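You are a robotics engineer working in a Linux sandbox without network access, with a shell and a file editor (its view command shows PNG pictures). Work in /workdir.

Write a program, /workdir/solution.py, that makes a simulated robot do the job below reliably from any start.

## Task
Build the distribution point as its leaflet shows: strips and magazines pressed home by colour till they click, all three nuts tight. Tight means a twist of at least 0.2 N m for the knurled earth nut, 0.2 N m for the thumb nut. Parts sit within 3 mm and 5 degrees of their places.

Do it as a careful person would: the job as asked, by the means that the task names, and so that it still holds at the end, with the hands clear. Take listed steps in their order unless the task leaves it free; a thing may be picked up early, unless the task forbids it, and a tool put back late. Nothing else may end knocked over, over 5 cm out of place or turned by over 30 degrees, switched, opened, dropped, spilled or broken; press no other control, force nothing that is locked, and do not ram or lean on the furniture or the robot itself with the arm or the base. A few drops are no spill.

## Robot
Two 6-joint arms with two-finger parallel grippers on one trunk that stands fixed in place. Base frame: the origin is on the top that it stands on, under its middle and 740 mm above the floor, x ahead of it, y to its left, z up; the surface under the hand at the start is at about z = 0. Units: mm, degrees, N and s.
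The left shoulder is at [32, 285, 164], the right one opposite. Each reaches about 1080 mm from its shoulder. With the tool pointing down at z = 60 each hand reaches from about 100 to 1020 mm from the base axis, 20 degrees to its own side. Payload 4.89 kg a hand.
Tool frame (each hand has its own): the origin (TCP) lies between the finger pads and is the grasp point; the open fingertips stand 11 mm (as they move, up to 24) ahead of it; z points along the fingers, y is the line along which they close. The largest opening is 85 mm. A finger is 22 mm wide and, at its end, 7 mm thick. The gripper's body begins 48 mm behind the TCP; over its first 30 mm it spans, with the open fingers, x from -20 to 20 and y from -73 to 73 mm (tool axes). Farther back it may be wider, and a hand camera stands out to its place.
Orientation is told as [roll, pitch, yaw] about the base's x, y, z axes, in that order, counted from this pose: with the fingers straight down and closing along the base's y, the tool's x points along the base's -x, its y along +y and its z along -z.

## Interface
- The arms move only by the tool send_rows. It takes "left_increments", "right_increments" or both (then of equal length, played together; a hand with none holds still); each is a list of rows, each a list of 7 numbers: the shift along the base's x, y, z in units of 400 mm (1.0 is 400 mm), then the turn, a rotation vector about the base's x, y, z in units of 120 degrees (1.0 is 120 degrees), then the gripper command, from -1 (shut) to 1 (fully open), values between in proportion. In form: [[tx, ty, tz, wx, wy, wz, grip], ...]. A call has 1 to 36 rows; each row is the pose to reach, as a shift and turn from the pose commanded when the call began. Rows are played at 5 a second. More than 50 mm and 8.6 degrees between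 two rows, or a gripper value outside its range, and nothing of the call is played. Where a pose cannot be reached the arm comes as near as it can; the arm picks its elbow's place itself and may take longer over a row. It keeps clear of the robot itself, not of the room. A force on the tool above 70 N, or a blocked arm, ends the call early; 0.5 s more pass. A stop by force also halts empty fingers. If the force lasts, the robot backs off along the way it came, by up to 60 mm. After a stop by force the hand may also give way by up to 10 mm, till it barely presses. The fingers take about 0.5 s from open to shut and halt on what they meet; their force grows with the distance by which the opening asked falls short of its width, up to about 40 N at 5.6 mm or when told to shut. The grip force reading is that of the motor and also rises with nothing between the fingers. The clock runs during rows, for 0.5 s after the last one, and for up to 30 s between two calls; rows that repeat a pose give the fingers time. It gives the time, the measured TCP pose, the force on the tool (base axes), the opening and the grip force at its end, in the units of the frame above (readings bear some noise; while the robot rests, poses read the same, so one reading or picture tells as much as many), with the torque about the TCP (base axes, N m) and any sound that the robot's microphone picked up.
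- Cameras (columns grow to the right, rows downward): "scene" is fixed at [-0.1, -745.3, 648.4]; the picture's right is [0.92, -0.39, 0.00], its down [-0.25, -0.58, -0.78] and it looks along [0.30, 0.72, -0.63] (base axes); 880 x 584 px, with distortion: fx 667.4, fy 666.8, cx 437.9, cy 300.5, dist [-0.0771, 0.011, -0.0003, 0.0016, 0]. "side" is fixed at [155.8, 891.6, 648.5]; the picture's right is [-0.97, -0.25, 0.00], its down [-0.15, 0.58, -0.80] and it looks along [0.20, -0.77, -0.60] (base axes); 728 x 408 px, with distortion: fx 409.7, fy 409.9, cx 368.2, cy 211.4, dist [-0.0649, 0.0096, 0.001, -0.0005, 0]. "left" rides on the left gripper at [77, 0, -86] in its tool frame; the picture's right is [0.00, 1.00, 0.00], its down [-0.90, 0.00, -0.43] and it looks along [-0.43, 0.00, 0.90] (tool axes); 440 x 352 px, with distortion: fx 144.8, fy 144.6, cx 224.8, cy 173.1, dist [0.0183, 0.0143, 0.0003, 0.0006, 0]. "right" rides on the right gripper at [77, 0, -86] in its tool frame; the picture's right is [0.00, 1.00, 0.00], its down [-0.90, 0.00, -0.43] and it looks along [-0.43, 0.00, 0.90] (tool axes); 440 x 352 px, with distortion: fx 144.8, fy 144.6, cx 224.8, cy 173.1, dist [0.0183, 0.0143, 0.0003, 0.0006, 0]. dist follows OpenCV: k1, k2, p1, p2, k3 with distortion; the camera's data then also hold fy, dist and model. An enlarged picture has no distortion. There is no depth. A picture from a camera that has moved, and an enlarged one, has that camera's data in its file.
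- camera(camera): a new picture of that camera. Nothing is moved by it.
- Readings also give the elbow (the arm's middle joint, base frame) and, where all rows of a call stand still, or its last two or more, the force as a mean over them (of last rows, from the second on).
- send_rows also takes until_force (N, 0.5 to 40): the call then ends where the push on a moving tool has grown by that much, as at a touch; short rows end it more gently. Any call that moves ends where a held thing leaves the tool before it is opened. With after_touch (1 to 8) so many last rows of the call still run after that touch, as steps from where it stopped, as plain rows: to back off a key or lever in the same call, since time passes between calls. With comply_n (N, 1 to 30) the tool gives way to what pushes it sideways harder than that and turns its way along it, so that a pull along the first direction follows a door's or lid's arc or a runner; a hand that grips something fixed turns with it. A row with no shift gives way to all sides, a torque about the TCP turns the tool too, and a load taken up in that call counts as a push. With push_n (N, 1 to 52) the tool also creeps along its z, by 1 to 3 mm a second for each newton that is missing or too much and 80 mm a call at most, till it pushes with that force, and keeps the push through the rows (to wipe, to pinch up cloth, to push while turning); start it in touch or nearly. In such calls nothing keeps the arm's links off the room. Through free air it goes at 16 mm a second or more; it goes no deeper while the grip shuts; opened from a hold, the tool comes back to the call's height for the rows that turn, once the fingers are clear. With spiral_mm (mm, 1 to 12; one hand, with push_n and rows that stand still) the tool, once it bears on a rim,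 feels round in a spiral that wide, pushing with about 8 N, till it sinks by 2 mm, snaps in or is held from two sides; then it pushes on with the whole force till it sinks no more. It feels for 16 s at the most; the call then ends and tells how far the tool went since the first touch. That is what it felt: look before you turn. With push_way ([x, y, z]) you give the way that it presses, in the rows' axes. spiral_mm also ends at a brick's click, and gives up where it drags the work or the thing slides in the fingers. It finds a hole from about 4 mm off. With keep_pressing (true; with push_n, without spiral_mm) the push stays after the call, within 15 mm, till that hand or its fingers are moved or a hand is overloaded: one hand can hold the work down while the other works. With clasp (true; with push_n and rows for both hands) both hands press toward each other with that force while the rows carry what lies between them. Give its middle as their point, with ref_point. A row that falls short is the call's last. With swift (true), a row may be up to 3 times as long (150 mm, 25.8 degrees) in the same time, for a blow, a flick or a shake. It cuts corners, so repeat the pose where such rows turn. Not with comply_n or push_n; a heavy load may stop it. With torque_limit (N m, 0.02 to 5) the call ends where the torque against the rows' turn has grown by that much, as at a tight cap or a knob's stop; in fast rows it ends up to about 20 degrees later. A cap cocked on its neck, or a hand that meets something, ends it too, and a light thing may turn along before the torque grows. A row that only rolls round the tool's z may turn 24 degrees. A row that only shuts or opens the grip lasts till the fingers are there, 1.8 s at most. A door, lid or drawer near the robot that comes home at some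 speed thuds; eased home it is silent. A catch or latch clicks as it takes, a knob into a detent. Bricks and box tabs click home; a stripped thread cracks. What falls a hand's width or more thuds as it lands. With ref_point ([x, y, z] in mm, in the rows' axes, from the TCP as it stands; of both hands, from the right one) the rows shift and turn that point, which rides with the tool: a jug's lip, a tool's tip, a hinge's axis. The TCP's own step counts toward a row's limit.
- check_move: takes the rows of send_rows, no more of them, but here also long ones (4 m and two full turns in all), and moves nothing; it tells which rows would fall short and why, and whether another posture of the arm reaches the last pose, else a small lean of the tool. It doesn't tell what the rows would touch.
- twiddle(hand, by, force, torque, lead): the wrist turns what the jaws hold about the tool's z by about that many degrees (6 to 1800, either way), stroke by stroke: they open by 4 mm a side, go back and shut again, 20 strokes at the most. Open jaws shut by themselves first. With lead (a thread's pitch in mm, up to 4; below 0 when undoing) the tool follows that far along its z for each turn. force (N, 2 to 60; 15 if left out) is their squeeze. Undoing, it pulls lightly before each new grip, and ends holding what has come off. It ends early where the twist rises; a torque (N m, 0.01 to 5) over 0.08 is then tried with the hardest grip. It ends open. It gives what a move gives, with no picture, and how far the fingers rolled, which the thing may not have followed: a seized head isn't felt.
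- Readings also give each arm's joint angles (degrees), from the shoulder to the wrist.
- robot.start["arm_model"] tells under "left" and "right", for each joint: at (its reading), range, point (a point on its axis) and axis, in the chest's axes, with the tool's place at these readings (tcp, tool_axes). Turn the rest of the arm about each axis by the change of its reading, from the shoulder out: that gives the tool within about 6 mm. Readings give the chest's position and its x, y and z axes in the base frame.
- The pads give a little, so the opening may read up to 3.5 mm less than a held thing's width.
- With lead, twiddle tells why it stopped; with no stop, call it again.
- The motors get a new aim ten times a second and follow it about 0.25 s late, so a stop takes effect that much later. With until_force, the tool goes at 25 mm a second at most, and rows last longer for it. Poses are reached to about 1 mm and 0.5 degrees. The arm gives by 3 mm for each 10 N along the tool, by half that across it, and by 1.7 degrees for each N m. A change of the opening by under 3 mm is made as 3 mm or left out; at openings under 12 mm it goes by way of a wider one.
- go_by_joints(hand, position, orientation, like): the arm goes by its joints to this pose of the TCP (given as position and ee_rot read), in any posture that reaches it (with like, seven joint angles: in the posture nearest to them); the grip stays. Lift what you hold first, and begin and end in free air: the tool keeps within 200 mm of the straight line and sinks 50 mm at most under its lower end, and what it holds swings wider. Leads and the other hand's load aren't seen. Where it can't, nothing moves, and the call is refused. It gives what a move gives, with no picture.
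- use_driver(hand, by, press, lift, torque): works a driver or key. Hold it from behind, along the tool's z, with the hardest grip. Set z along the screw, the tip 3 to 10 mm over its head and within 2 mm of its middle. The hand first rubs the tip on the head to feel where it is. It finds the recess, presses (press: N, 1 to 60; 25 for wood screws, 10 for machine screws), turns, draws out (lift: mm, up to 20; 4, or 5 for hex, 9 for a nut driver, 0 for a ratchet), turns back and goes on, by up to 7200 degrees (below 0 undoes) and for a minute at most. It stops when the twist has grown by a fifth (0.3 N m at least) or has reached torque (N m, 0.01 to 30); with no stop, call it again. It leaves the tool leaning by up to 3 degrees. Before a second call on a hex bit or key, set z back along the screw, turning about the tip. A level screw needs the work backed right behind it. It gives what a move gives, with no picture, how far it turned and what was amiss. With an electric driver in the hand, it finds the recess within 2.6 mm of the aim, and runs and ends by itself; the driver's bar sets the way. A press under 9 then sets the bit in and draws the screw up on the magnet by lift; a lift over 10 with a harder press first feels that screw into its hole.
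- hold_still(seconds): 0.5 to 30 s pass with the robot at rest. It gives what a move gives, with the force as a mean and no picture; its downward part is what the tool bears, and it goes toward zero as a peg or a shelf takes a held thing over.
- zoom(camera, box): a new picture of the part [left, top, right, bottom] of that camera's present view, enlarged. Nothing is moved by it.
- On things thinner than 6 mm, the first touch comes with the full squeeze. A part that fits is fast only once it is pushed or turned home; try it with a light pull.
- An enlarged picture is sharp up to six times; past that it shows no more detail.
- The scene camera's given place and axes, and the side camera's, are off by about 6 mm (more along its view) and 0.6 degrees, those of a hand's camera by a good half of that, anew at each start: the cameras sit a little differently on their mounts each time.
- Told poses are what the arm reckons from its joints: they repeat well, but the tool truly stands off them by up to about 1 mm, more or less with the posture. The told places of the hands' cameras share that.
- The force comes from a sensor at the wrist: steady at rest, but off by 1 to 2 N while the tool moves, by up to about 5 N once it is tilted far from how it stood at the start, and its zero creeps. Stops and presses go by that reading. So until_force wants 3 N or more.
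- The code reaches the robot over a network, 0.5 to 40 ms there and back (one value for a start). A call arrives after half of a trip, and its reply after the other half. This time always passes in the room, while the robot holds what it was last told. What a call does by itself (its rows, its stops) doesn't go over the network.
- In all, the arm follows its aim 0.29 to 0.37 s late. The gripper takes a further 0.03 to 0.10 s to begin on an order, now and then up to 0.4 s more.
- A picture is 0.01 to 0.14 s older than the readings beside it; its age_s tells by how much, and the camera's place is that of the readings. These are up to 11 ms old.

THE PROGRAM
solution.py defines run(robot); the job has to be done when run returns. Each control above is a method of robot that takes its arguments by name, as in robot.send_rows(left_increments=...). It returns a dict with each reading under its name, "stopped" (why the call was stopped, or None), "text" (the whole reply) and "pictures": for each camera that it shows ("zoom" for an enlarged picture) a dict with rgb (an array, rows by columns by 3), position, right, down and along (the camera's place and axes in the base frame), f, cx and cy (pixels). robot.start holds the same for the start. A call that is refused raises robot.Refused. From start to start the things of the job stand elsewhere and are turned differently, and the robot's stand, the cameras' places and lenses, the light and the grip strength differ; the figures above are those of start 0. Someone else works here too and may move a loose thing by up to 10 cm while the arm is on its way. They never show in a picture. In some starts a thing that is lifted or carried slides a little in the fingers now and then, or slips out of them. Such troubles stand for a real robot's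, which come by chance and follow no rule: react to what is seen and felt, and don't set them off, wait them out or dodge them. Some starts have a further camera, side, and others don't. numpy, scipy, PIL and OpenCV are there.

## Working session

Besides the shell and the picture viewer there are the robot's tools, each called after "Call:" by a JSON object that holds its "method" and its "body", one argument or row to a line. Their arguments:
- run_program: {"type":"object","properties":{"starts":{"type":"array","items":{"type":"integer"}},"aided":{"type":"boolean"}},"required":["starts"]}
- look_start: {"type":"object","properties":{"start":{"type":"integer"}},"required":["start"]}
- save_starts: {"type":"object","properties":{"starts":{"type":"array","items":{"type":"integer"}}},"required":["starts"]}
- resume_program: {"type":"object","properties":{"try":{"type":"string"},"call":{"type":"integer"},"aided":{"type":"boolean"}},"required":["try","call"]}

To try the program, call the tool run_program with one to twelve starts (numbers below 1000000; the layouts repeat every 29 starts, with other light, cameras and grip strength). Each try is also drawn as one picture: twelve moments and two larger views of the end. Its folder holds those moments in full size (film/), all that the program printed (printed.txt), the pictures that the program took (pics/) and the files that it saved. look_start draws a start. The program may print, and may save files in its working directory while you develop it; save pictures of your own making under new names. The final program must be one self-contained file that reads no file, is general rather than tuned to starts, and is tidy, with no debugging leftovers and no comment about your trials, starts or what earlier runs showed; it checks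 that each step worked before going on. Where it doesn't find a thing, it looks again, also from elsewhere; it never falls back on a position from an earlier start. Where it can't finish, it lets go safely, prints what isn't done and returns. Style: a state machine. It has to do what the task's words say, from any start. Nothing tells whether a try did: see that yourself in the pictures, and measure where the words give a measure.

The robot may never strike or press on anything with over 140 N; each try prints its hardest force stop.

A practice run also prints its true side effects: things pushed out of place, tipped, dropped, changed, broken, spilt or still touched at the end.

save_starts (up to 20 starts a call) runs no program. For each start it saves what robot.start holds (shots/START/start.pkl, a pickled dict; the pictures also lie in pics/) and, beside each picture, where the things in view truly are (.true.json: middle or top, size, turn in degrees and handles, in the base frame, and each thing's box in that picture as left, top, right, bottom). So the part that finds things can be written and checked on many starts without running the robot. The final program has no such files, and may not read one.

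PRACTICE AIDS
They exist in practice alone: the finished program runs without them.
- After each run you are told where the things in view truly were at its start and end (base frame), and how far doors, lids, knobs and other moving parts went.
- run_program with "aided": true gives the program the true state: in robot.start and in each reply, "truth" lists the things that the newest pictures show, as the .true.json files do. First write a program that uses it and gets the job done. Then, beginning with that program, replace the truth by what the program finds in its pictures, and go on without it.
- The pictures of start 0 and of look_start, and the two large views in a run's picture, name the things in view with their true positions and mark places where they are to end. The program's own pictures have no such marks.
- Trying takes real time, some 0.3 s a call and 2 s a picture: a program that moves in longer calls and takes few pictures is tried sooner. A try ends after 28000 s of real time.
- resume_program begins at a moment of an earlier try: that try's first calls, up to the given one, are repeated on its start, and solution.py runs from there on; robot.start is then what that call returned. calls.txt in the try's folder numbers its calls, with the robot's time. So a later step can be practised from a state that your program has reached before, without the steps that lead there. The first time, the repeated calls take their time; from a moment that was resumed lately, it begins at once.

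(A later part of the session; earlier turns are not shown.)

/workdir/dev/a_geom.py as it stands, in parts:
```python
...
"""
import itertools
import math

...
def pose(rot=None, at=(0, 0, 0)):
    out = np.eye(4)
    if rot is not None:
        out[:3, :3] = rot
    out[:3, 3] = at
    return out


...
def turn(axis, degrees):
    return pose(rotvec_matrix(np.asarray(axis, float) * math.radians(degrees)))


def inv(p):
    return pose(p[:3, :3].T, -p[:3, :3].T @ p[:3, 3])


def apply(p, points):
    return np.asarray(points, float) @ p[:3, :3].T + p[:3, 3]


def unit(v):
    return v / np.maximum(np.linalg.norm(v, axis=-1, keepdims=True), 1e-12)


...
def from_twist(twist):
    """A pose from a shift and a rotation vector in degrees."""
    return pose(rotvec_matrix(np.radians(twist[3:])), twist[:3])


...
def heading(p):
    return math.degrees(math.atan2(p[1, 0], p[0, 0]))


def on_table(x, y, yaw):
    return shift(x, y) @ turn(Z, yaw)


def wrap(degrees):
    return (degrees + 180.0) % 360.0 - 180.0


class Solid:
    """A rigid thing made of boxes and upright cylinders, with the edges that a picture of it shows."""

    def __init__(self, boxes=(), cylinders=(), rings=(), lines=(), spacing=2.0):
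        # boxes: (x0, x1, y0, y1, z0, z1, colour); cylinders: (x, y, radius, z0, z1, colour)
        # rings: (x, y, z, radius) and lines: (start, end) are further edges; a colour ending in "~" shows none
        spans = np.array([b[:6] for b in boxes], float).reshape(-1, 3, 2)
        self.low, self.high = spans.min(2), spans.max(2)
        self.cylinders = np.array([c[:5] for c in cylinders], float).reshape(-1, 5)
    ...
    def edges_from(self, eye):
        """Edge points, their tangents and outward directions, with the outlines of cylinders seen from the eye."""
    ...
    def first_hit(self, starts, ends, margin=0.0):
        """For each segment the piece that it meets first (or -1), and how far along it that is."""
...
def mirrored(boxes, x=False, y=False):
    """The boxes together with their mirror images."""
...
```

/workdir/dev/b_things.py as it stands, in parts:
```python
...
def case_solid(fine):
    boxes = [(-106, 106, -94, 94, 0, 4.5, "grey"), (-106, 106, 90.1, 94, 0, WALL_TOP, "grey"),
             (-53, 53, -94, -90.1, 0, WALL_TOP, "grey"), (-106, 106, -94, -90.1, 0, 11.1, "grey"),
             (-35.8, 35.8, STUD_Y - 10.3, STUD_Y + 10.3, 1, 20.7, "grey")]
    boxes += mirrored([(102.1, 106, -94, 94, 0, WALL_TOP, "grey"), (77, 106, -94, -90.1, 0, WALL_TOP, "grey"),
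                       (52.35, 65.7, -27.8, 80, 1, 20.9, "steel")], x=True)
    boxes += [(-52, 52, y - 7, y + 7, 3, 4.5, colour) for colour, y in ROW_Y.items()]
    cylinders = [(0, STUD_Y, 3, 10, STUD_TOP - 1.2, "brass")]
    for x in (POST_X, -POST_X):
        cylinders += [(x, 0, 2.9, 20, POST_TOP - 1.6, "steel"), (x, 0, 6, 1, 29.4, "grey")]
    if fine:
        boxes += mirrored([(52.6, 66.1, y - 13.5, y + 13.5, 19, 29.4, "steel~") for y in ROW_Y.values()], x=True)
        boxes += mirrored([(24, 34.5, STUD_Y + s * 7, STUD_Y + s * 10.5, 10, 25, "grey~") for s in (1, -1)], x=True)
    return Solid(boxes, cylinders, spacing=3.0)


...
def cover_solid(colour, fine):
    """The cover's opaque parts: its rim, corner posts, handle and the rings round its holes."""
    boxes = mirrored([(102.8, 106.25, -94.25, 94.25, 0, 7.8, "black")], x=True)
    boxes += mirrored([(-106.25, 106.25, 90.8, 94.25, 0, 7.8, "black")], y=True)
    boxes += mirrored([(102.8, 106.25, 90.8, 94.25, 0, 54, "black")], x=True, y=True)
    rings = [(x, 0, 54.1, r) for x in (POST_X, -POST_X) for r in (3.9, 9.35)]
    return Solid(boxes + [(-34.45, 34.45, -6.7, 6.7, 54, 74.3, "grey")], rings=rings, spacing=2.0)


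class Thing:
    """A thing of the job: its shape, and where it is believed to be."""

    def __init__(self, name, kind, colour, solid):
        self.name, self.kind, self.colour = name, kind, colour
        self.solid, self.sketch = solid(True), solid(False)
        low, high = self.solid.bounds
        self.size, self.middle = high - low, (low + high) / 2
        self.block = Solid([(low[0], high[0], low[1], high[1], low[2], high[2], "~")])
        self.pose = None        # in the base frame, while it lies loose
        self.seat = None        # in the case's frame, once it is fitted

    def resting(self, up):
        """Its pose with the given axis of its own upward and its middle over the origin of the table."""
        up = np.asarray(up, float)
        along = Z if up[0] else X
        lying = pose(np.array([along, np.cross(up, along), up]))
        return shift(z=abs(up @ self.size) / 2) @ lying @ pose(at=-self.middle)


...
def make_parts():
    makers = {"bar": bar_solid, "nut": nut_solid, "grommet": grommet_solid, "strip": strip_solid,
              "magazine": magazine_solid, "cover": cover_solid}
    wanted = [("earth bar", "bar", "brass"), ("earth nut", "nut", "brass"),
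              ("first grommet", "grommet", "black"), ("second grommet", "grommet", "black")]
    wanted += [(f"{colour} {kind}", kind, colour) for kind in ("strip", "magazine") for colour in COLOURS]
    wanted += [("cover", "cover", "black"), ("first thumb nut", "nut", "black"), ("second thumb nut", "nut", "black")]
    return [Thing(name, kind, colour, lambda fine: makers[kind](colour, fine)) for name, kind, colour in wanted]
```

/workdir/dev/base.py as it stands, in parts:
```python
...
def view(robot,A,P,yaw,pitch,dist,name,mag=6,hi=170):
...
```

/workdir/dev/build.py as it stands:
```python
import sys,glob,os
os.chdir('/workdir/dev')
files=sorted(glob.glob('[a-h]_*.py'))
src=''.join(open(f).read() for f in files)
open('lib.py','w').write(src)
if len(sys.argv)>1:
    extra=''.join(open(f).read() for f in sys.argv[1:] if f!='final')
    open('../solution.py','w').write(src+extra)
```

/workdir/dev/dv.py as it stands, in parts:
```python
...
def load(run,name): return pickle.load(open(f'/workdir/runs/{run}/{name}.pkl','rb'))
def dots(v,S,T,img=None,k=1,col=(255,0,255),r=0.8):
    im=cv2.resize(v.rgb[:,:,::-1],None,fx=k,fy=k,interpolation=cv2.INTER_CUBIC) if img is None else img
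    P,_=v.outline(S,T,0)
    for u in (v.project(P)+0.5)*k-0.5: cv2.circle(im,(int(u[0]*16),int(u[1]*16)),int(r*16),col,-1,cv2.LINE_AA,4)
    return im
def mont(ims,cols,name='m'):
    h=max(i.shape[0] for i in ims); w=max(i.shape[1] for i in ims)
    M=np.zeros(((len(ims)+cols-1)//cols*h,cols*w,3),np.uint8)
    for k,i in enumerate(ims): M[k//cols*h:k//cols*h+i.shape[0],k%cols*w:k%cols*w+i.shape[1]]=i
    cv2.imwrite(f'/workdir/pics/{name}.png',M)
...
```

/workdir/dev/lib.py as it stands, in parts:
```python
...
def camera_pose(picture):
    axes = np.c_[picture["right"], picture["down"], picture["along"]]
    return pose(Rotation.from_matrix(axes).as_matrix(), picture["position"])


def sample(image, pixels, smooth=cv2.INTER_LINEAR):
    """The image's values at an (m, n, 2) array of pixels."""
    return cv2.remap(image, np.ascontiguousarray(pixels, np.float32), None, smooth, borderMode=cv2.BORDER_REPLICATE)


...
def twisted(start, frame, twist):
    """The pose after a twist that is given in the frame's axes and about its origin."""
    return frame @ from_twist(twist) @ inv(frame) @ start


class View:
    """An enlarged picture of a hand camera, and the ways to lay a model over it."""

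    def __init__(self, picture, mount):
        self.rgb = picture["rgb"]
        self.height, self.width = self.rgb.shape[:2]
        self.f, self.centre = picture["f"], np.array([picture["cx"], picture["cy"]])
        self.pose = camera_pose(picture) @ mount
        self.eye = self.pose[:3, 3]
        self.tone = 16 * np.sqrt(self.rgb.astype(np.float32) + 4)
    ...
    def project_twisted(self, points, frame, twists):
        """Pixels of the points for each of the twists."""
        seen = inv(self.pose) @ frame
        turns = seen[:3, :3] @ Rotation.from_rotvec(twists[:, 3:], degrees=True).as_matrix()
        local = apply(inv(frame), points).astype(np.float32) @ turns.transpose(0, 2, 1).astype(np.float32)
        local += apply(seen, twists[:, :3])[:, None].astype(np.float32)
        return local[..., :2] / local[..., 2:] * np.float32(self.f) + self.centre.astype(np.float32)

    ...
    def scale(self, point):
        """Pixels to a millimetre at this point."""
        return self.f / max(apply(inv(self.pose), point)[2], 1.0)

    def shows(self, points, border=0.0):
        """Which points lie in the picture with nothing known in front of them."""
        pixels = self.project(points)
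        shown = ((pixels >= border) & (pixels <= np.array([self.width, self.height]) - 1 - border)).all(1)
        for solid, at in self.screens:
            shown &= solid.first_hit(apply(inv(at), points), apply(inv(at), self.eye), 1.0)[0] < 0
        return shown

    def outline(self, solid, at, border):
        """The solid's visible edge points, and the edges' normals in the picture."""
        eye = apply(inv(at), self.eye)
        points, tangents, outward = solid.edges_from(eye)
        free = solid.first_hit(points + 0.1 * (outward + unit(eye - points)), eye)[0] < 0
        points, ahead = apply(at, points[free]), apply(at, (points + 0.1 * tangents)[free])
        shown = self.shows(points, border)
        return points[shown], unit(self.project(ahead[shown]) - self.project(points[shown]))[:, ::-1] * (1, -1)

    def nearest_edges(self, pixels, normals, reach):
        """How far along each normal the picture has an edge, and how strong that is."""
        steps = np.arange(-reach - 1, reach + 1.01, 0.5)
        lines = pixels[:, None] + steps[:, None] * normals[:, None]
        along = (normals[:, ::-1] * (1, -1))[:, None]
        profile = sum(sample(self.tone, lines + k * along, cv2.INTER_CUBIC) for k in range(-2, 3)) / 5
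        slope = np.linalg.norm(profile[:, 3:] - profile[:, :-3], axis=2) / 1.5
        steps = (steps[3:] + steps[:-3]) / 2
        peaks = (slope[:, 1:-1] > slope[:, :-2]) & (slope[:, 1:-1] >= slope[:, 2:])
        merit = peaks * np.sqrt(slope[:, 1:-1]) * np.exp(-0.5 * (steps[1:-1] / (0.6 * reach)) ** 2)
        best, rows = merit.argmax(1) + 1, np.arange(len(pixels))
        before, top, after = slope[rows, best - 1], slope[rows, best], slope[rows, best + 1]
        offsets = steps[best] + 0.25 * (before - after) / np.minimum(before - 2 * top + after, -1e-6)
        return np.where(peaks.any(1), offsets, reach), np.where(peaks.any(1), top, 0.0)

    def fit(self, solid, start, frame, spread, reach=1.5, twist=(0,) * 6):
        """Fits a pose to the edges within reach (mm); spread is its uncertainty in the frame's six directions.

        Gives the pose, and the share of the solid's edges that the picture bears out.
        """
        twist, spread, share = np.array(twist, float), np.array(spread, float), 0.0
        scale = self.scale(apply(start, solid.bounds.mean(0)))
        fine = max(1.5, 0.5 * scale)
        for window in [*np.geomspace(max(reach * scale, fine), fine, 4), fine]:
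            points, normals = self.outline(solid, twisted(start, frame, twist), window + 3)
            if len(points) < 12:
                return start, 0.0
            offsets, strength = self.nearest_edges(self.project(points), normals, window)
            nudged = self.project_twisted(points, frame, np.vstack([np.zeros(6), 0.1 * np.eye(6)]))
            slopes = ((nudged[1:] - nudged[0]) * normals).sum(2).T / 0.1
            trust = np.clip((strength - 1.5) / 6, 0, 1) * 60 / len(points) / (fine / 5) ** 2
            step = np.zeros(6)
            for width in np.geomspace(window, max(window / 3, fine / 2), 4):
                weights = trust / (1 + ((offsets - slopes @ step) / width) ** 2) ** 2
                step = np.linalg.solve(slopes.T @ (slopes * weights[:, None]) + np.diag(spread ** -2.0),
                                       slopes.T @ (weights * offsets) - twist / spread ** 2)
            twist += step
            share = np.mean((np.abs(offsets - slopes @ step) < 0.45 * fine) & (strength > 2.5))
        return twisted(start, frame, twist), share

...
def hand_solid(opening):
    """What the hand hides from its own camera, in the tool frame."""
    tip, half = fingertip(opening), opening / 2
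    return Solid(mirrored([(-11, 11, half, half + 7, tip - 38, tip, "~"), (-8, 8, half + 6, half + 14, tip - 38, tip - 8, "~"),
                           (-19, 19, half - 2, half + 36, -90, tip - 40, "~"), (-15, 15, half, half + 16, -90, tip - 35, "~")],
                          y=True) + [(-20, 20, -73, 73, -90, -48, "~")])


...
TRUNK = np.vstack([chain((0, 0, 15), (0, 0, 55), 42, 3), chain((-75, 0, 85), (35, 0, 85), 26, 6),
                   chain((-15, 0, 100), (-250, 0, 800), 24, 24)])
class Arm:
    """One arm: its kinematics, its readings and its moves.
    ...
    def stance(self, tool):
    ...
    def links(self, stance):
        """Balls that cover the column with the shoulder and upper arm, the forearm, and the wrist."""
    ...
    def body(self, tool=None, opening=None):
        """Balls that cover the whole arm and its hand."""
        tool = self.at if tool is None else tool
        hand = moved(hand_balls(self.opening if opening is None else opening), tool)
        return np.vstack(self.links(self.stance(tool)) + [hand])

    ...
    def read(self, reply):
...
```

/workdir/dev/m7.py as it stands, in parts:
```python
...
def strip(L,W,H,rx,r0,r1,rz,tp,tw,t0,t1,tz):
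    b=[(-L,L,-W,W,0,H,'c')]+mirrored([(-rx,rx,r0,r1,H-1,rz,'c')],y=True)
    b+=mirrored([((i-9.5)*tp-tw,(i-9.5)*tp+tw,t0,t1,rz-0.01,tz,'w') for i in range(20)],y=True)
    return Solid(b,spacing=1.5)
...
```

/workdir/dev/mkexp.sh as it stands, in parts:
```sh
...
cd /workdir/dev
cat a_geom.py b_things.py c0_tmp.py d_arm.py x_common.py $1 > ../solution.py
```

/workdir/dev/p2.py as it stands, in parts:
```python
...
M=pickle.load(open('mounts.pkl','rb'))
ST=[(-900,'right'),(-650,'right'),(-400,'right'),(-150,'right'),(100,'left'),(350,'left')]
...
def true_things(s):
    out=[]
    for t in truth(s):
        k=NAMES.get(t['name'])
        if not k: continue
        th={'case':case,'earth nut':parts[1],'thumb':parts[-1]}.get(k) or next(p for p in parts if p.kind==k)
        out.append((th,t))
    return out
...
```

View /workdir/pics/m.png

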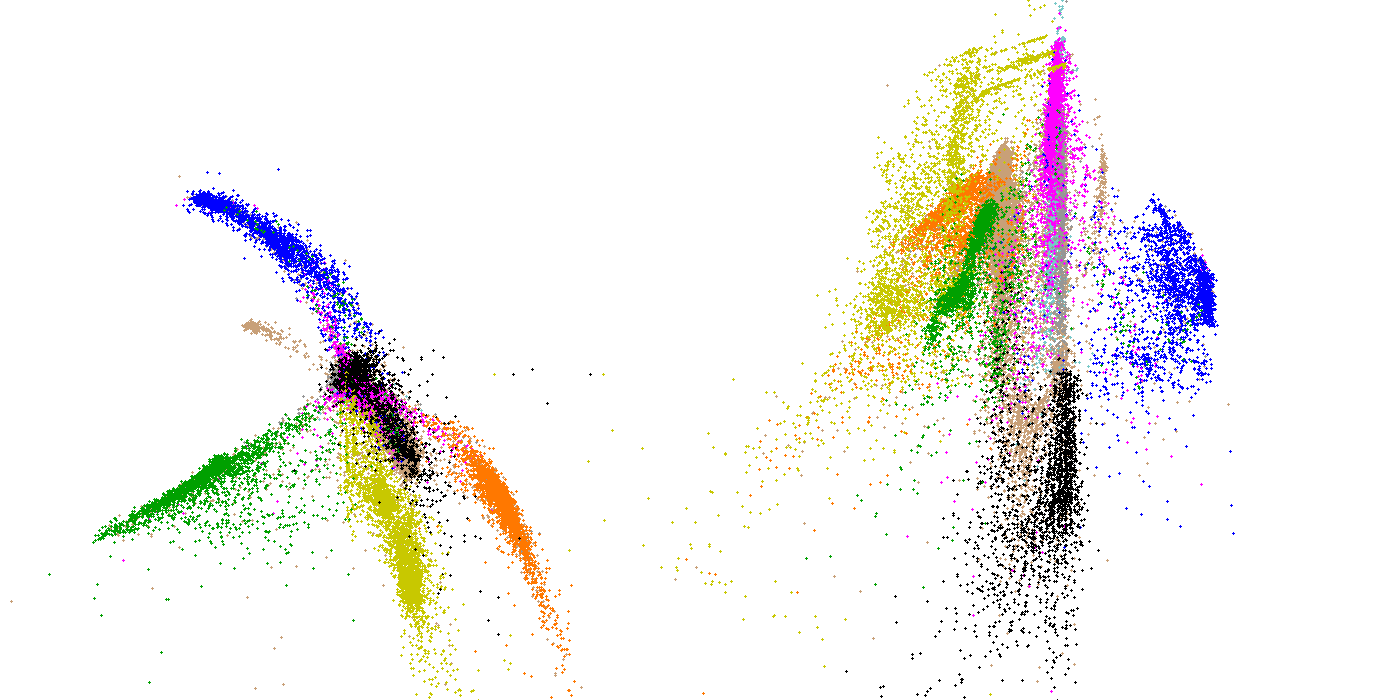

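```bash
cd /workdir/dev && python3 - <<'EOF'
import re
s=open('a_geom.py').read()
s=s.replace("import itertools\n","import functools\nimport itertools\n")
s=s.replace('''class Solid:''','''def ramp(values, low, high):
    return np.clip((values - low) / (high - low), 0, 1)


class Solid:''')
open('a_geom.py','w').write(s)

s=open('b_things.py').read()
s=s.replace('"steel"','"grey"').replace('"steel~"','"grey~"')
s=s.replace('''    boxes = mirrored([(102.8, 106.25, -94.25, 94.25, 0, 7.8, "black")], x=True)
    boxes += mirrored([(-106.25, 106.25, 90.8, 94.25, 0, 7.8, "black")], y=True)
    boxes += mirrored([(102.8, 106.25, 90.8, 94.25, 0, 54, "black")], x=True, y=True)''','''    boxes = mirrored([(102.8, 106.25, -94.25, 94.25, 0, 7.8, colour)], x=True)
    boxes += mirrored([(-106.25, 106.25, 90.8, 94.25, 0, 7.8, colour)], y=True)
    boxes += mirrored([(102.8, 106.25, 90.8, 94.25, 0, 54, colour)], x=True, y=True)''')
s=s.replace('("cover", "cover", "black")','("cover", "cover", "grey")')
s=s.replace('''class Thing:''','''# The patch of its colour by which a thing is noticed from above: length, width, and height over the table.
PATCHES = {"case": (212, 188, 18), "cover": (69, 14, 68), "strip": (120, 24, 16), "magazine": (120, 24, 16),
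           "bar": (72, 15, 8), "nut": (24, 24, 9), "grommet": (32, 17, 11)}


class Thing:''')
open('b_things.py','w').write(s)
EOF
cat > c_vision.py <<'EOF'

# ------------------------------------------------------------------------------------------------ vision

SHADES = ("green", "orange", "blue", "brass", "black", "white", "grey", "wood")
CELL = 2.5                      # the pitch of maps of the table


def camera_pose(picture):
    axes = np.c_[picture["right"], picture["down"], picture["along"]]
    return pose(Rotation.from_matrix(axes).as_matrix(), picture["position"])


def sample(image, pixels, smooth=cv2.INTER_LINEAR):
    """The image's values at an (m, n, 2) array of pixels."""
    return cv2.remap(image, np.ascontiguousarray(pixels, np.float32), None, smooth, borderMode=cv2.BORDER_REPLICATE)


def lattice(*axes):
    return np.stack(np.meshgrid(*axes, indexing="ij"), -1)


def twists_within(reach, step):
    """Twists on a grid that reaches so far to both sides in each of the six directions."""
    counts = np.round(np.divide(reach, step)).astype(int)
    return lattice(*[np.arange(-n, n + 1) for n in counts]).reshape(-1, 6) * np.asarray(step, float)


def twisted(start, frame, twist):
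    """The pose after a twist that is given in the frame's axes and about its origin."""
    return frame @ from_twist(twist) @ inv(frame) @ start


def shades_of(rgb):
    """How much each pixel looks like each of the SHADES, with the table's wood as the reference."""
    red, green, blue = np.log(cv2.GaussianBlur(rgb.astype(np.float32), (0, 0), 0.5) + 10).transpose(2, 0, 1)
    warm, cold, light = red - green, blue - green, (red + green + blue) / 3
    woody = (np.abs(warm - 0.15) < 0.12) & (np.abs(cold + 0.26) < 0.12)
    if woody.mean() > 0.08:
        warm, cold = warm - np.median(warm[woody]) + 0.17, cold - np.median(cold[woody]) - 0.24
        light = light - np.median(light[woody])
    else:
        light = light - np.median(light)
    chroma = np.hypot(warm, cold)
    neutral, dark = ramp(chroma, 0.2, 0.1), ramp(light, -0.5, -0.8)
    return np.array([ramp(np.minimum(-warm, -warm - 1.2 * cold), 0.08, 0.2),
                     ramp(warm, 0.27, 0.38) * ramp(cold, -0.1, -0.2),
                     ramp(cold, 0.12, 0.28),
                     ramp(-cold - 1.4 * warm, 0.07, 0.17) * ramp(warm, -0.08, -0.02),
                     dark * ramp(chroma, 0.45, 0.35),
                     neutral * ramp(light, -0.3, 0.0),
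                     neutral * (1 - dark),
                     ramp(np.hypot(warm - 0.17, cold + 0.24), 0.14, 0.07) * (1 - dark)])


class View:
    """An enlarged picture of a hand camera, and the ways to lay a model over it."""

    def __init__(self, picture, mount):
        self.rgb = picture["rgb"]
        self.size = np.array(self.rgb.shape[1::-1])
        self.f, self.centre = picture["f"], np.array([picture["cx"], picture["cy"]])
        self.pose = camera_pose(picture) @ mount
        self.eye = self.pose[:3, 3]
        self.tone = 16 * np.sqrt(self.rgb.astype(np.float32) + 4)
        self.shades = shades_of(self.rgb)
        self.free = np.ones(self.rgb.shape[:2], np.uint8)       # pixels that the robot does not fill
        self.screens = []                                       # (solid, pose) of what may stand in the way

    def blank_out(self, balls):
        angle = np.radians(np.arange(0, 360, 30))[:, None]
        for *middle, radius in balls:
            if apply(inv(self.pose), middle)[2] > radius + 20:
                first = unit(np.cross(middle - self.eye, self.pose[:3, 0]))
                second = unit(np.cross(middle - self.eye, first))
                rim = self.project(middle + (radius + 3) * (first * np.cos(angle) + second * np.sin(angle)))
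                cv2.fillConvexPoly(self.free, rim.round().astype(np.int32), 0)

    def project(self, points):
        local = apply(inv(self.pose), points)
        return local[..., :2] / np.maximum(local[..., 2:], 1.0) * self.f + self.centre

    def project_twisted(self, points, frame, twists):
        """Pixels of the points for each of the twists."""
        seen = inv(self.pose) @ frame
        turns = seen[:3, :3] @ Rotation.from_rotvec(twists[:, 3:], degrees=True).as_matrix()
        local = apply(inv(frame), points).astype(np.float32) @ turns.transpose(0, 2, 1).astype(np.float32)
        local += apply(seen, twists[:, :3])[:, None].astype(np.float32)
        return local[..., :2] / local[..., 2:] * np.float32(self.f) + self.centre.astype(np.float32)

    def scale(self, point):
        """Pixels to a millimetre at this point."""
        return self.f / max(apply(inv(self.pose), point)[2], 1.0)

    def indices(self, pixels):
        """The rows and columns of the nearest pixels."""
        nearest = np.clip(pixels + 0.5, 0, self.size - 1).astype(int)
        return nearest[..., 1], nearest[..., 0]

    def covers(self, pixels, border=0.0):
        inside = ((pixels >= border) & (pixels <= self.size - 1 - border)).all(-1)
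        return inside & (self.free[self.indices(pixels)] > 0)

    def shows(self, points, border=0.0):
        """Which points lie in the picture with nothing known in front of them."""
        shown = self.covers(self.project(points), border)
        for solid, at in self.screens:
            shown &= solid.first_hit(apply(inv(at), points), apply(inv(at), self.eye), 1.0)[0] < 0
        return shown

    # colours

    def plan(self, shade, cells):
        """The shade at each of a map's cells, and which of them the picture covers."""
        pixels = self.project(cells)
        return sample(self.shades[SHADES.index(shade)], pixels), self.covers(pixels)

    def notice(self, shade, patch, count):
        """The likeliest places (score, x, y, yaw) of a patch of this shade with another shade round it."""
        length, width, height = patch
        cells = lattice(np.arange(-100, 760, CELL), self.eye[1] + np.arange(-450, 450, CELL), [height])[:, :, 0]
        amount, covered = self.plan(shade, cells)
        amount = (amount * covered).astype(np.float32)
        reach = np.arange(-math.ceil(math.hypot(length, width) / 2 / CELL) - 4, 1) * CELL
        offsets = lattice(*[np.r_[reach, -reach[-2::-1]]] * 2)
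        yaws, scores = np.arange(0, 180, 180 if length == width else 7.5), []
        for yaw in yaws:
            beyond = (np.abs(offsets @ turn(Z, yaw)[:2, :2]) - (length / 2, width / 2)).max(2)
            inside, around = ramp(beyond, 1.25, -1.25), ((beyond > 3) & (beyond < 9)).astype(float)
            scores.append(cv2.filter2D(amount, -1, inside / inside.sum() - around / around.sum()))
        best, places = np.max(scores, 0), []
        while len(places) < count and best.max() > 0.18:
            row, column = np.unravel_index(best.argmax(), best.shape)
            yaw = yaws[np.argmax([score[row, column] for score in scores])]
            places.append((best[row, column], *cells[row, column, :2], yaw))
            along = (cells[..., :2] - cells[row, column, :2]) @ turn(Z, yaw)[:2, :2]
            best[(np.abs(along) < (0.7 * length, 0.8 * width)).all(2)] = 0
        return places

    def surface(self, solid, at, shade):
        """Points of the solid's visible surface and of a halo round it, their shades and weights, and the share shown."""
        corners = self.project(apply(at, solid.corners))
        halo = 4 * self.scale(apply(at, solid.bounds.mean(0)))
        low, high = corners.min(0) - halo, corners.max(0) + halo
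        step = math.sqrt(np.prod(high - low) / 2500)
        pixels = lattice(np.arange(low[0], high[0], step), np.arange(low[1], high[1], step)).reshape(-1, 2)
        rays = 2000 * np.c_[(pixels - self.centre) / self.f, np.ones(len(pixels))] @ self.pose[:3, :3].T
        eye, ends = apply(inv(at), self.eye), apply(inv(at), self.eye + rays)
        near, depth = solid.first_hit(eye, ends, 3.5)
        rays, ends, depth = rays[near >= 0], ends[near >= 0], depth[near >= 0]
        piece, inner = solid.first_hit(eye, ends)
        points = self.eye + rays * np.where(piece >= 0, inner, depth)[:, None]
        shades = np.array([SHADES.index(name.strip("~")) for name in solid.colours + [shade]])[piece]
        shown = self.shows(points)
        inside = max((shown & (piece >= 0)).sum(), 1)
        weights = np.where(piece >= 0, 1.0, -0.7) / inside
        return points[shown], shades[shown], weights[shown], inside / max((piece >= 0).sum(), 1)

    def likeness(self, solid, at, shade):
        """How well the picture's colours fit the solid (1 at best), and the share of it that is in view."""
        points, shades, weights, shown = self.surface(solid, at, shade)
        return self.shades[(shades, *self.indices(self.project(points)))] @ weights, shown

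    # edges

    def outline(self, solid, at, border):
        """The solid's visible edge points, and the edges' normals in the picture."""
        eye = apply(inv(at), self.eye)
        points, tangents, outward = solid.edges_from(eye)
        free = solid.first_hit(points + 0.1 * (outward + unit(eye - points)), eye)[0] < 0
        points, ahead = apply(at, points[free]), apply(at, (points + 0.1 * tangents)[free])
        shown = self.shows(points, border)
        return points[shown], unit(self.project(ahead[shown]) - self.project(points[shown]))[:, ::-1] * (1, -1)

    def nearest_edges(self, pixels, normals, reach):
        """How far along each normal the picture has an edge, and how strong that is."""
        steps = np.arange(-reach - 1, reach + 1.01, 0.5)
        lines = pixels[:, None] + steps[:, None] * normals[:, None]
        along = (normals[:, ::-1] * (1, -1))[:, None]
        profile = sum(sample(self.tone, lines + k * along, cv2.INTER_CUBIC) for k in range(-2, 3)) / 5
        slope = np.linalg.norm(profile[:, 3:] - profile[:, :-3], axis=2) / 1.5
        steps = (steps[3:] + steps[:-3]) / 2
        peaks = (slope[:, 1:-1] > slope[:, :-2]) & (slope[:, 1:-1] >= slope[:, 2:])
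        merit = peaks * np.sqrt(slope[:, 1:-1]) * np.exp(-0.5 * (steps[1:-1] / (0.6 * reach)) ** 2)
        best, rows = merit.argmax(1) + 1, np.arange(len(pixels))
        before, top, after = slope[rows, best - 1], slope[rows, best], slope[rows, best + 1]
        offsets = steps[best] + 0.25 * (before - after) / np.minimum(before - 2 * top + after, -1e-6)
        return np.where(peaks.any(1), offsets, reach), np.where(peaks.any(1), top, 0.0)

    def fit(self, solid, start, frame, spread, reach=1.5, twist=(0,) * 6):
        """Fits a pose to the edges within reach (mm); spread is its uncertainty in the frame's six directions.

        Gives the pose, and the share of the solid's edges that the picture bears out.
        """
        twist, spread, share = np.array(twist, float), np.array(spread, float), 0.0
        scale = self.scale(apply(start, solid.bounds.mean(0)))
        fine = max(1.5, 0.5 * scale)
        for window in [*np.geomspace(max(reach * scale, fine), fine, 4), fine]:
            points, normals = self.outline(solid, twisted(start, frame, twist), window + 3)
            if len(points) < 12:
                return start, 0.0
            offsets, strength = self.nearest_edges(self.project(points), normals, window)
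            nudged = self.project_twisted(points, frame, np.vstack([np.zeros(6), 0.1 * np.eye(6)]))
            slopes = ((nudged[1:] - nudged[0]) * normals).sum(2).T / 0.1
            trust = np.clip((strength - 1.5) / 6, 0, 1) * 60 / len(points) / (fine / 5) ** 2
            step = np.zeros(6)
            for width in np.geomspace(window, max(window / 3, fine / 2), 4):
                weights = trust / (1 + ((offsets - slopes @ step) / width) ** 2) ** 2
                step = np.linalg.solve(slopes.T @ (slopes * weights[:, None]) + np.diag(spread ** -2.0),
                                       slopes.T @ (weights * offsets) - twist / spread ** 2)
            twist += step
            share = np.mean((np.abs(offsets - slopes @ step) < 0.45 * fine) & (strength > 2.5))
        return twisted(start, frame, twist), share

    @functools.cached_property
    def edge_field(self):
        """The direction of the edge at each pixel, as a vector at the doubled angle."""
        soft = cv2.GaussianBlur(self.tone, (0, 0), 0.9)
        across, down = (cv2.Sobel(soft, cv2.CV_32F, *order) / 8 for order in ((1, 0), (0, 1)))
        tensor = np.dstack([(across ** 2 - down ** 2).sum(2), (2 * across * down).sum(2)])
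        return tensor / (np.linalg.norm(tensor, axis=2, keepdims=True) + 16)

    def search(self, solid, start, frame, spread, reach, step, shade=None, tries=3):
        """Like fit, but begins at the most promising twists within reach; a shade lets the colours count too.

        Gives the pose and how well it fits (1 at best).
        """
        twists, coarse = twists_within(reach, step), max(step[:3])
        blur = max(0.8, 0.4 * coarse * self.scale(apply(start, solid.bounds.mean(0))))
        field = cv2.GaussianBlur(self.edge_field, (0, 0), blur)
        scores = np.full(len(twists), -1.0)
        for turned in np.unique(twists[:, 3:], axis=0):
            members, middle = (twists[:, 3:] == turned).all(1), np.r_[0, 0, 0, turned]
            at, shifts = twisted(start, frame, middle), twists[members] - middle
            points, normals = self.outline(solid, at, 2)
            if len(points) < 12:
                continue
            keep = slice(None, None, 1 + len(points) // 250)
            wanted = np.c_[normals[keep, 0] ** 2 - normals[keep, 1] ** 2, 2 * normals[keep, 0] * normals[keep, 1]]
            scores[members] = (sample(field, self.project_twisted(points[keep], frame, shifts)) * wanted).sum(2).mean(1)
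            if shade:
                points, shades, weights, _ = self.surface(solid, at, shade)
                scores[members] += self.shades[(shades, *self.indices(self.project_twisted(points, frame, shifts)))] @ weights
        results = []
        for _ in range(tries):
            best = twists[scores.argmax()]
            at, share = self.fit(solid, start, frame, spread, coarse, best)
            results.append((at, (share + self.likeness(solid, at, shade)[0]) / 2 if shade else share))
            scores[(np.abs(twists - best) < 1.5 * np.array(step)).all(1)] = -2
        return max(results, key=lambda result: result[1])
EOF
cat > p3.py <<'EOF'
from p2 import *
import sys
data,TP=pickle.load(open('colours.pkl','rb'))
class Fake:
    def __init__(s,st): s.start=st
def views_of(s):
    st=load(f'015_start{s}','start'); A={k:Arm(Fake(st),k) for k in('left','right')}; out=[]
    for y,side in ST:
        p=load(f'015_start{s}','s%d'%y); v=View(p,M[s,side])
        for a in A.values(): a.read(p['reading']); a.at=a.measured
        o=A['left' if side=='right' else 'right']
        v.blank_out(np.vstack([TRUNK,o.body(),*A[side].links(A[side].stance(A[side].at))[:2]]))
        v.screens=[(hand_solid(85.3),A[side].at)]; out.append(v)
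    return out
kinds={}
for p in [case]+parts: kinds.setdefault((p.colour,PATCHES[p.kind]),{}).setdefault(p.kind,p)
def examine(v,things,seed):
    res=[]
    for th in things:
        ups=[Z,Y,-Y] if th.kind in('strip','magazine') else [Z]
        for up in ups:
            for dy in ((0,90,180,270) if th.kind=='case' else (0,)):
                P=on_table(seed[1],seed[2],seed[3]+dy)@th.resting(up); fr=on_table(seed[1],seed[2],seed[3]+dy)
                big=th.kind in('case','cover'); r=20 if th.kind=='case' else 10
                rot={'nut':0,'grommet':20,'cover':8}.get(th.kind,6)
                Q,q=v.search(th.sketch,P,fr,(30,30,.3,.1,.1,30),(r,r,0,0,0,rot),(2.5,2.5,1,1,1,{'grommet':10,'cover':2}.get(th.kind,3)),th.colour,1)
                l,sh=v.likeness(th.sketch,Q,th.colour)
                res.append((q,th,Q,l,sh))
    return sorted(res,key=lambda r:-r[0])
if __name__=='__main__':
    rows=[]
    for s in map(int,sys.argv[1:]):
        t0=time.time(); V=views_of(s); tr=[(th,t,TP.get((s,tuple(t['centre'])))) for th,t in true_things(s)]
        for i,v in enumerate(V):
            for (col,patch),ths in kinds.items():
                for seed in v.notice(col,patch,{'case':1}.get(list(ths)[0],4)):
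                    r=examine(v,ths.values(),seed); q,th,Q,l,sh=r[0]
                    c=apply(Q,th.middle); tag='FALSE'
                    for k,(tt,t,tp) in enumerate(tr):
                        if np.hypot(*(c[:2]-t['centre'][:2]))<7 and tt.kind==th.kind and (tp is None or tp[0]==col or th.kind=='cover') and (t['tilt']>45)==(Q[2,2]<.5):
                            tag='ok%d'%k
                            if th.kind!='nut' and tp and abs(wrap((heading(Q)-t['yaw'])*(1 if th.kind=='case' else 2)))>14: tag='YAW%d'%k
                            if t['tilt']>45 and tp and Q[:3,2]@tp[1][:3,2]<0: tag='FLIP%d'%k
                    rows.append((s,i,th.kind,col,tag,seed[0],q,l,sh,r[1][0] if len(r)>1 else 0,c))
        got={r[4] for r in rows if r[0]==s and r[8]>.8}
        print(s,'time',round(time.time()-t0,1),'missing',[(tt.kind,t['centre']) for k,(tt,t,_) in enumerate(tr) if 'ok%d'%k not in got],flush=True)
    pickle.dump(rows,open('rows%s.pkl'%sys.argv[1],'wb'))
EOF
python3 build.py; export OMP_NUM_THREADS=1 OPENBLAS_NUM_THREADS=1; (python3 p3.py 1 2 3 4 7 8 & python3 p3.py 11 13 15 18 22 26; wait)
cat > p4.py <<'EOF'
import pickle,numpy as np
np.set_printoptions(precision=2,suppress=True,linewidth=200)
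rows=pickle.load(open('rows1.pkl','rb'))+pickle.load(open('rows11.pkl','rb'))
for key in sorted({(r[2],r[3]) for r in rows}):
    R=[r for r in rows if (r[2],r[3])==key and r[8]>.8]
    ok=[r for r in R if r[4].startswith('ok')]; bad=sorted([r for r in R if not r[4].startswith('ok')],key=lambda r:-r[6])
    best={}
    for r in ok: best[r[0],r[4]]=max(best.get((r[0],r[4]),0),r[6])
    print(key,len(ok),'seed',np.percentile([r[5] for r in ok],[0,10,50]),'q',np.percentile([r[6] for r in ok],[0,10,50]),'best min %.2f'%min(best.values()),'like',np.percentile([r[7] for r in ok],[0,50]),'margin %.2f'%min(r[6]-r[9] for r in ok),'bad',len(bad))
    for r in bad[:3]: print('      ',r[0],r[1],r[4],np.array(r[5:10]),r[10].round())
EOF
python3 p4.py
```

```text
11 time 46.4 missing []
1 time 47.3 missing []
13 time 44.7 missing [('strip', [59.0, -131.0, 10.0])]
2 time 46.4 missing [('strip', [401.0, -182.0, 16.0])]
15 time 45.5 missing [('cover', [257.0, 271.0, 38.0]), ('strip', [93.0, -82.0, 10.0])]
3 time 46.9 missing []
18 time 46.1 missing []
4 time 44.8 missing []
22 time 46.3 missing [('cover', [226.0, 228.0, 38.0])]
7 time 49.2 missing [('strip', [444.0, -113.0, 10.0])]
26 time 43.4 missing [('bar', [593.0, -214.0, 6.0]), ('strip', [402.0, -82.0, 16.0])]
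8 time 45.4 missing []
('bar', 'brass') 29 seed [0.59 0.77 0.81] q [0.64 0.74 0.83] best min 0.77 like [0.5  0.79] margin 0.64 bad 202
       3 2 FALSE [0.77 0.79 0.82 1.   0.  ] [ 221. -445.    6.]
       13 2 FALSE [0.79 0.74 0.7  1.   0.  ] [ 213. -202.    6.]
       18 2 FALSE [0.79 0.74 0.72 1.   0.  ] [ 168. -562.    6.]
('case', 'grey') 32 seed [0.55 0.59 0.63] q [0.81 0.83 0.86] best min 0.86 like [0.8  0.84] margin 0.07 bad 24
       11 0 FALSE [0.81 0.75 0.96 0.83 0.74] [  527. -1030.    48.]
       8 1 FALSE [0.81 0.74 0.97 0.94 0.74] [ 514. -843.   48.]
       18 0 FALSE [0.81 0.73 0.97 0.95 0.72] [  514. -1040.    48.]
('cover', 'grey') 19 seed [0.62 0.66 0.82] q [0.4  0.43 0.54] best min 0.43 like [0.23 0.36] margin 0.40 bad 93
       2 4 FALSE [0.77 0.47 0.26 1.   0.  ] [304.  98.  37.]
       11 3 FALSE [0.77 0.43 0.3  1.   0.  ] [ 319. -131.   37.]
       18 3 FALSE [0.79 0.43 0.22 1.   0.  ] [ 345. -140.   37.]
('grommet', 'black') 69 seed [0.72 0.79 0.88] q [0.67 0.76 0.85] best min 0.77 like [0.72 0.84] margin 0.67 bad 145
       11 0 YAW1 [0.76 0.82 0.82 0.94 0.  ] [ 488. -472.   10.]
       13 1 FALSE [0.75 0.68 0.73 0.97 0.  ] [ 134. -403.   10.]
       4 0 FALSE [0.76 0.65 0.65 0.91 0.  ] [  261. -1245.    10.]
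('magazine', 'blue') 34 seed [0.51 0.52 0.55] q [0.72 0.76 0.83] best min 0.82 like [0.62 0.83] margin 0.04 bad 22
       3 1 FALSE [0.89 0.79 0.73 0.97 0.78] [ 445. -252.   11.]
       26 3 FALSE [0.51 0.58 0.67 0.96 0.51] [214. 152.  14.]
       7 4 FALSE [0.51 0.57 0.51 1.   0.53] [398.  71.  11.]
('magazine', 'green') 34 seed [0.53 0.69 0.75] q [0.69 0.75 0.83] best min 0.81 like [0.68 0.86] margin 0.11 bad 43
       26 5 FALSE [0.53 0.59 0.71 1.   0.58] [207.  77.  14.]
       11 2 FALSE [0.53 0.53 0.46 1.   0.51] [ 313. -142.   11.]
       7 3 FALSE [0.53 0.49 0.41 1.   0.47] [324.  57.  11.]
('magazine', 'orange') 33 seed [0.44 0.48 0.53] q [0.65 0.71 0.77] best min 0.65 like [0.63 0.76] margin 0.04 bad 53
       2 2 FALSE [0.43 0.66 0.65 1.   0.46] [ 205. -213.   14.]
       2 4 FALSE [0.42 0.47 0.39 1.   0.46] [324.  98.  11.]
       11 2 FALSE [0.41 0.46 0.45 1.   0.43] [ 357. -145.   14.]
('nut', 'black') 78 seed [0.8  0.84 0.88] q [0.71 0.77 0.86] best min 0.80 like [0.75 0.88] margin 0.71 bad 116
       8 1 FALSE [0.83 0.74 0.76 1.   0.  ] [ 533. -262.    8.]
       4 4 FALSE [0.89 0.72 0.77 1.   0.  ] [ 459. -247.    8.]
       11 0 FALSE [0.81 0.71 0.79 1.   0.  ] [ 489. -475.    8.]
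('nut', 'brass') 41 seed [0.88 0.9  0.92] q [0.84 0.86 0.9 ] best min 0.90 like [0.85 0.91] margin 0.84 bad 168
       4 0 FALSE [0.67 0.67 0.68 0.85 0.  ] [  162. -1211.     8.]
       11 1 FALSE [0.55 0.65 0.54 1.   0.  ] [ 379. -492.    8.]
       3 1 FALSE [0.57 0.63 0.62 1.   0.  ] [ 219. -359.    8.]
('strip', 'blue') 27 seed [0.19 0.32 0.8 ] q [0.67 0.7  0.81] best min 0.77 like [0.71 0.79] margin 0.06 bad 74
       2 2 FALSE [0.31 0.81 0.77 1.   0.47] [ 405. -180.   16.]
       7 4 FLIP5 [0.94 0.81 0.84 1.   0.66] [ 445. -113.   10.]
       2 3 FALSE [0.4  0.78 0.79 1.   0.45] [ 405. -181.   16.]
('strip', 'green') 33 seed [0.23 0.26 0.3 ] q [0.75 0.77 0.82] best min 0.81 like [0.73 0.81] margin 0.11 bad 55
       18 1 FALSE [0.32 0.77 0.73 0.87 0.56] [ 267. -331.   16.]
       18 2 FALSE [0.53 0.6  0.59 1.   0.51] [ 326. -124.   10.]
       7 4 FALSE [0.53 0.59 0.55 1.   0.56] [327.  64.  10.]
('strip', 'orange') 25 seed [0.27 0.33 0.91] q [0.72 0.74 0.83] best min 0.74 like [0.62 0.86] margin 0.02 bad 64
       15 3 FALSE [0.8  0.72 0.81 0.83 0.54] [104. -81.  10.]
       11 4 FALSE [0.83 0.66 0.73 0.91 0.57] [ 172. -183.   10.]
       1 2 FALSE [0.6  0.63 0.65 0.91 0.47] [ 182. -191.   10.]
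```

```bash
cd /workdir/dev && python3 - <<'EOF'
s=open('c_vision.py').read()
s=s.replace('''        inside = max((shown & (piece >= 0)).sum(), 1)
        weights = np.where(piece >= 0, 1.0, -0.7) / inside
        return points[shown], shades[shown], weights[shown], inside / max((piece >= 0).sum(), 1)
''','''        inside = shown & (piece >= 0)
        weights = 1 / np.sqrt(np.bincount(shades[inside], minlength=len(SHADES)) + 20)[shades]    # small patches count
        weights *= np.where(piece >= 0, 1.0, -0.7) / max(weights[inside].sum(), 1)
        return points[shown], shades[shown], weights[shown], inside.sum() / max((piece >= 0).sum(), 1)
''')
open('c_vision.py','w').write(s)
EOF
python3 build.py; cat > p5.py <<'EOF'
from p3 import *
ims=[]
cover=parts[10]
for s in (15,22,2,18,11,26):
    V=views_of(s); t=[t for th,t in true_things(s) if th.kind=='cover'][0]
    P=on_table(*t['centre'][:2],t['yaw'])
    for v in V[4:]:
        Q,q=v.fit(cover.sketch,P,P,(3,3,.3,.1,.1,2),3)
        print(s,t['centre'],t['yaw'],round(q,2),np.round(v.likeness(cover.sketch,Q,'grey'),2),[np.round(x,1).tolist() for x in v.notice('grey',PATCHES['cover'],4)])
        im=dots(v,cover.sketch,Q,r=0.4); g=(v.shades[6]*255).astype(np.uint8)
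        if s in(15,22,2): ims+=[im,cv2.cvtColor(g,cv2.COLOR_GRAY2BGR)]
mont(ims,4)
EOF
python3 p5.py
```

```text
15 [257.0, 271.0, 38.0] -162.0 0.78 [0.33 1.  ] [[0.8, 312.5, 8.5, 75.0], [0.8, 342.5, -4.0, 75.0], [0.7, 565.0, 496.0, 90.0], [0.6, 535.0, 471.0, 0.0]]
15 [257.0, 271.0, 38.0] -162.0 0.77 [0.27 1.  ] [[0.7, 347.5, 41.5, 75.0], [0.7, 315.0, 51.5, 75.0], [0.7, 502.5, 529.0, 97.5], [0.6, 535.0, 504.0, 0.0]]
22 [226.0, 228.0, 38.0] 74.0 0.87 [0.28 1.  ] [[0.8, 357.5, -31.7, 90.0], [0.7, 322.5, -34.2, 90.0], [0.7, 565.0, 495.8, 90.0], [0.6, 535.0, 468.3, 0.0]]
22 [226.0, 228.0, 38.0] 74.0 0.82 [0.3 1. ] [[0.7, 305.0, 680.3, 22.5], [0.6, 535.0, 502.8, 0.0], [0.6, 502.5, 527.8, 97.5], [0.6, 562.5, -32.2, 90.0]]
2 [306.0, 380.0, 38.0] 23.0 0.86 [0.42 0.96] [[0.8, 340.0, 86.3, 75.0], [0.8, 307.5, 93.8, 75.0], [0.6, 237.5, 281.3, 112.5], [0.6, 307.5, 378.8, 30.0]]
2 [306.0, 380.0, 38.0] 23.0 0.69 [0.19 1.  ] [[0.9, 307.5, 378.5, 22.5], [0.8, 307.5, 123.5, 75.0], [0.8, 340.0, 116.0, 75.0], [0.7, 275.0, 276.0, 22.5]]
18 [289.0, 145.0, 38.0] -1.0 0.64 [0.32 1.  ] [[0.8, 292.5, 147.2, 0.0], [0.8, 340.0, -112.8, 90.0], [0.8, 372.5, -112.8, 90.0], [0.7, 557.5, 407.2, 90.0]]
18 [289.0, 145.0, 38.0] -1.0 0.76 [0.42 1.  ] [[0.8, 292.5, 144.3, 0.0], [0.7, 532.5, -50.7, 157.5], [0.7, 532.5, 416.8, 0.0], [0.7, 390.0, 1.8, 157.5]]
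11 [350.0, 139.0, 38.0] -148.0 0.74 [0.23 1.  ] [[0.9, 352.5, 138.5, 30.0], [0.8, 352.5, -111.5, 90.0], [0.8, 320.0, -114.0, 90.0], [0.7, 555.0, 403.5, 90.0]]
11 [350.0, 139.0, 38.0] -148.0 0.79 [0.41 1.  ] [[0.7, 352.5, 138.9, 30.0], [0.7, 530.0, 416.4, 0.0], [0.6, 370.0, -1.1, 157.5], [0.6, 502.5, 441.4, 97.5]]
26 [349.0, 362.0, 38.0] -35.0 0.76 [0.54 0.98] [[0.8, 212.5, 129.4, 172.5], [0.8, 207.5, 96.9, 172.5], [0.7, 187.5, -90.6, 150.0], [0.6, 350.0, 366.9, 142.5]]
26 [349.0, 362.0, 38.0] -35.0 0.72 [0.29 1.  ] [[0.8, 350.0, 361.6, 142.5], [0.8, 210.0, 161.6, 172.5], [0.8, 207.5, 129.1, 172.5], [0.8, 215.0, 194.1, 172.5]]
```

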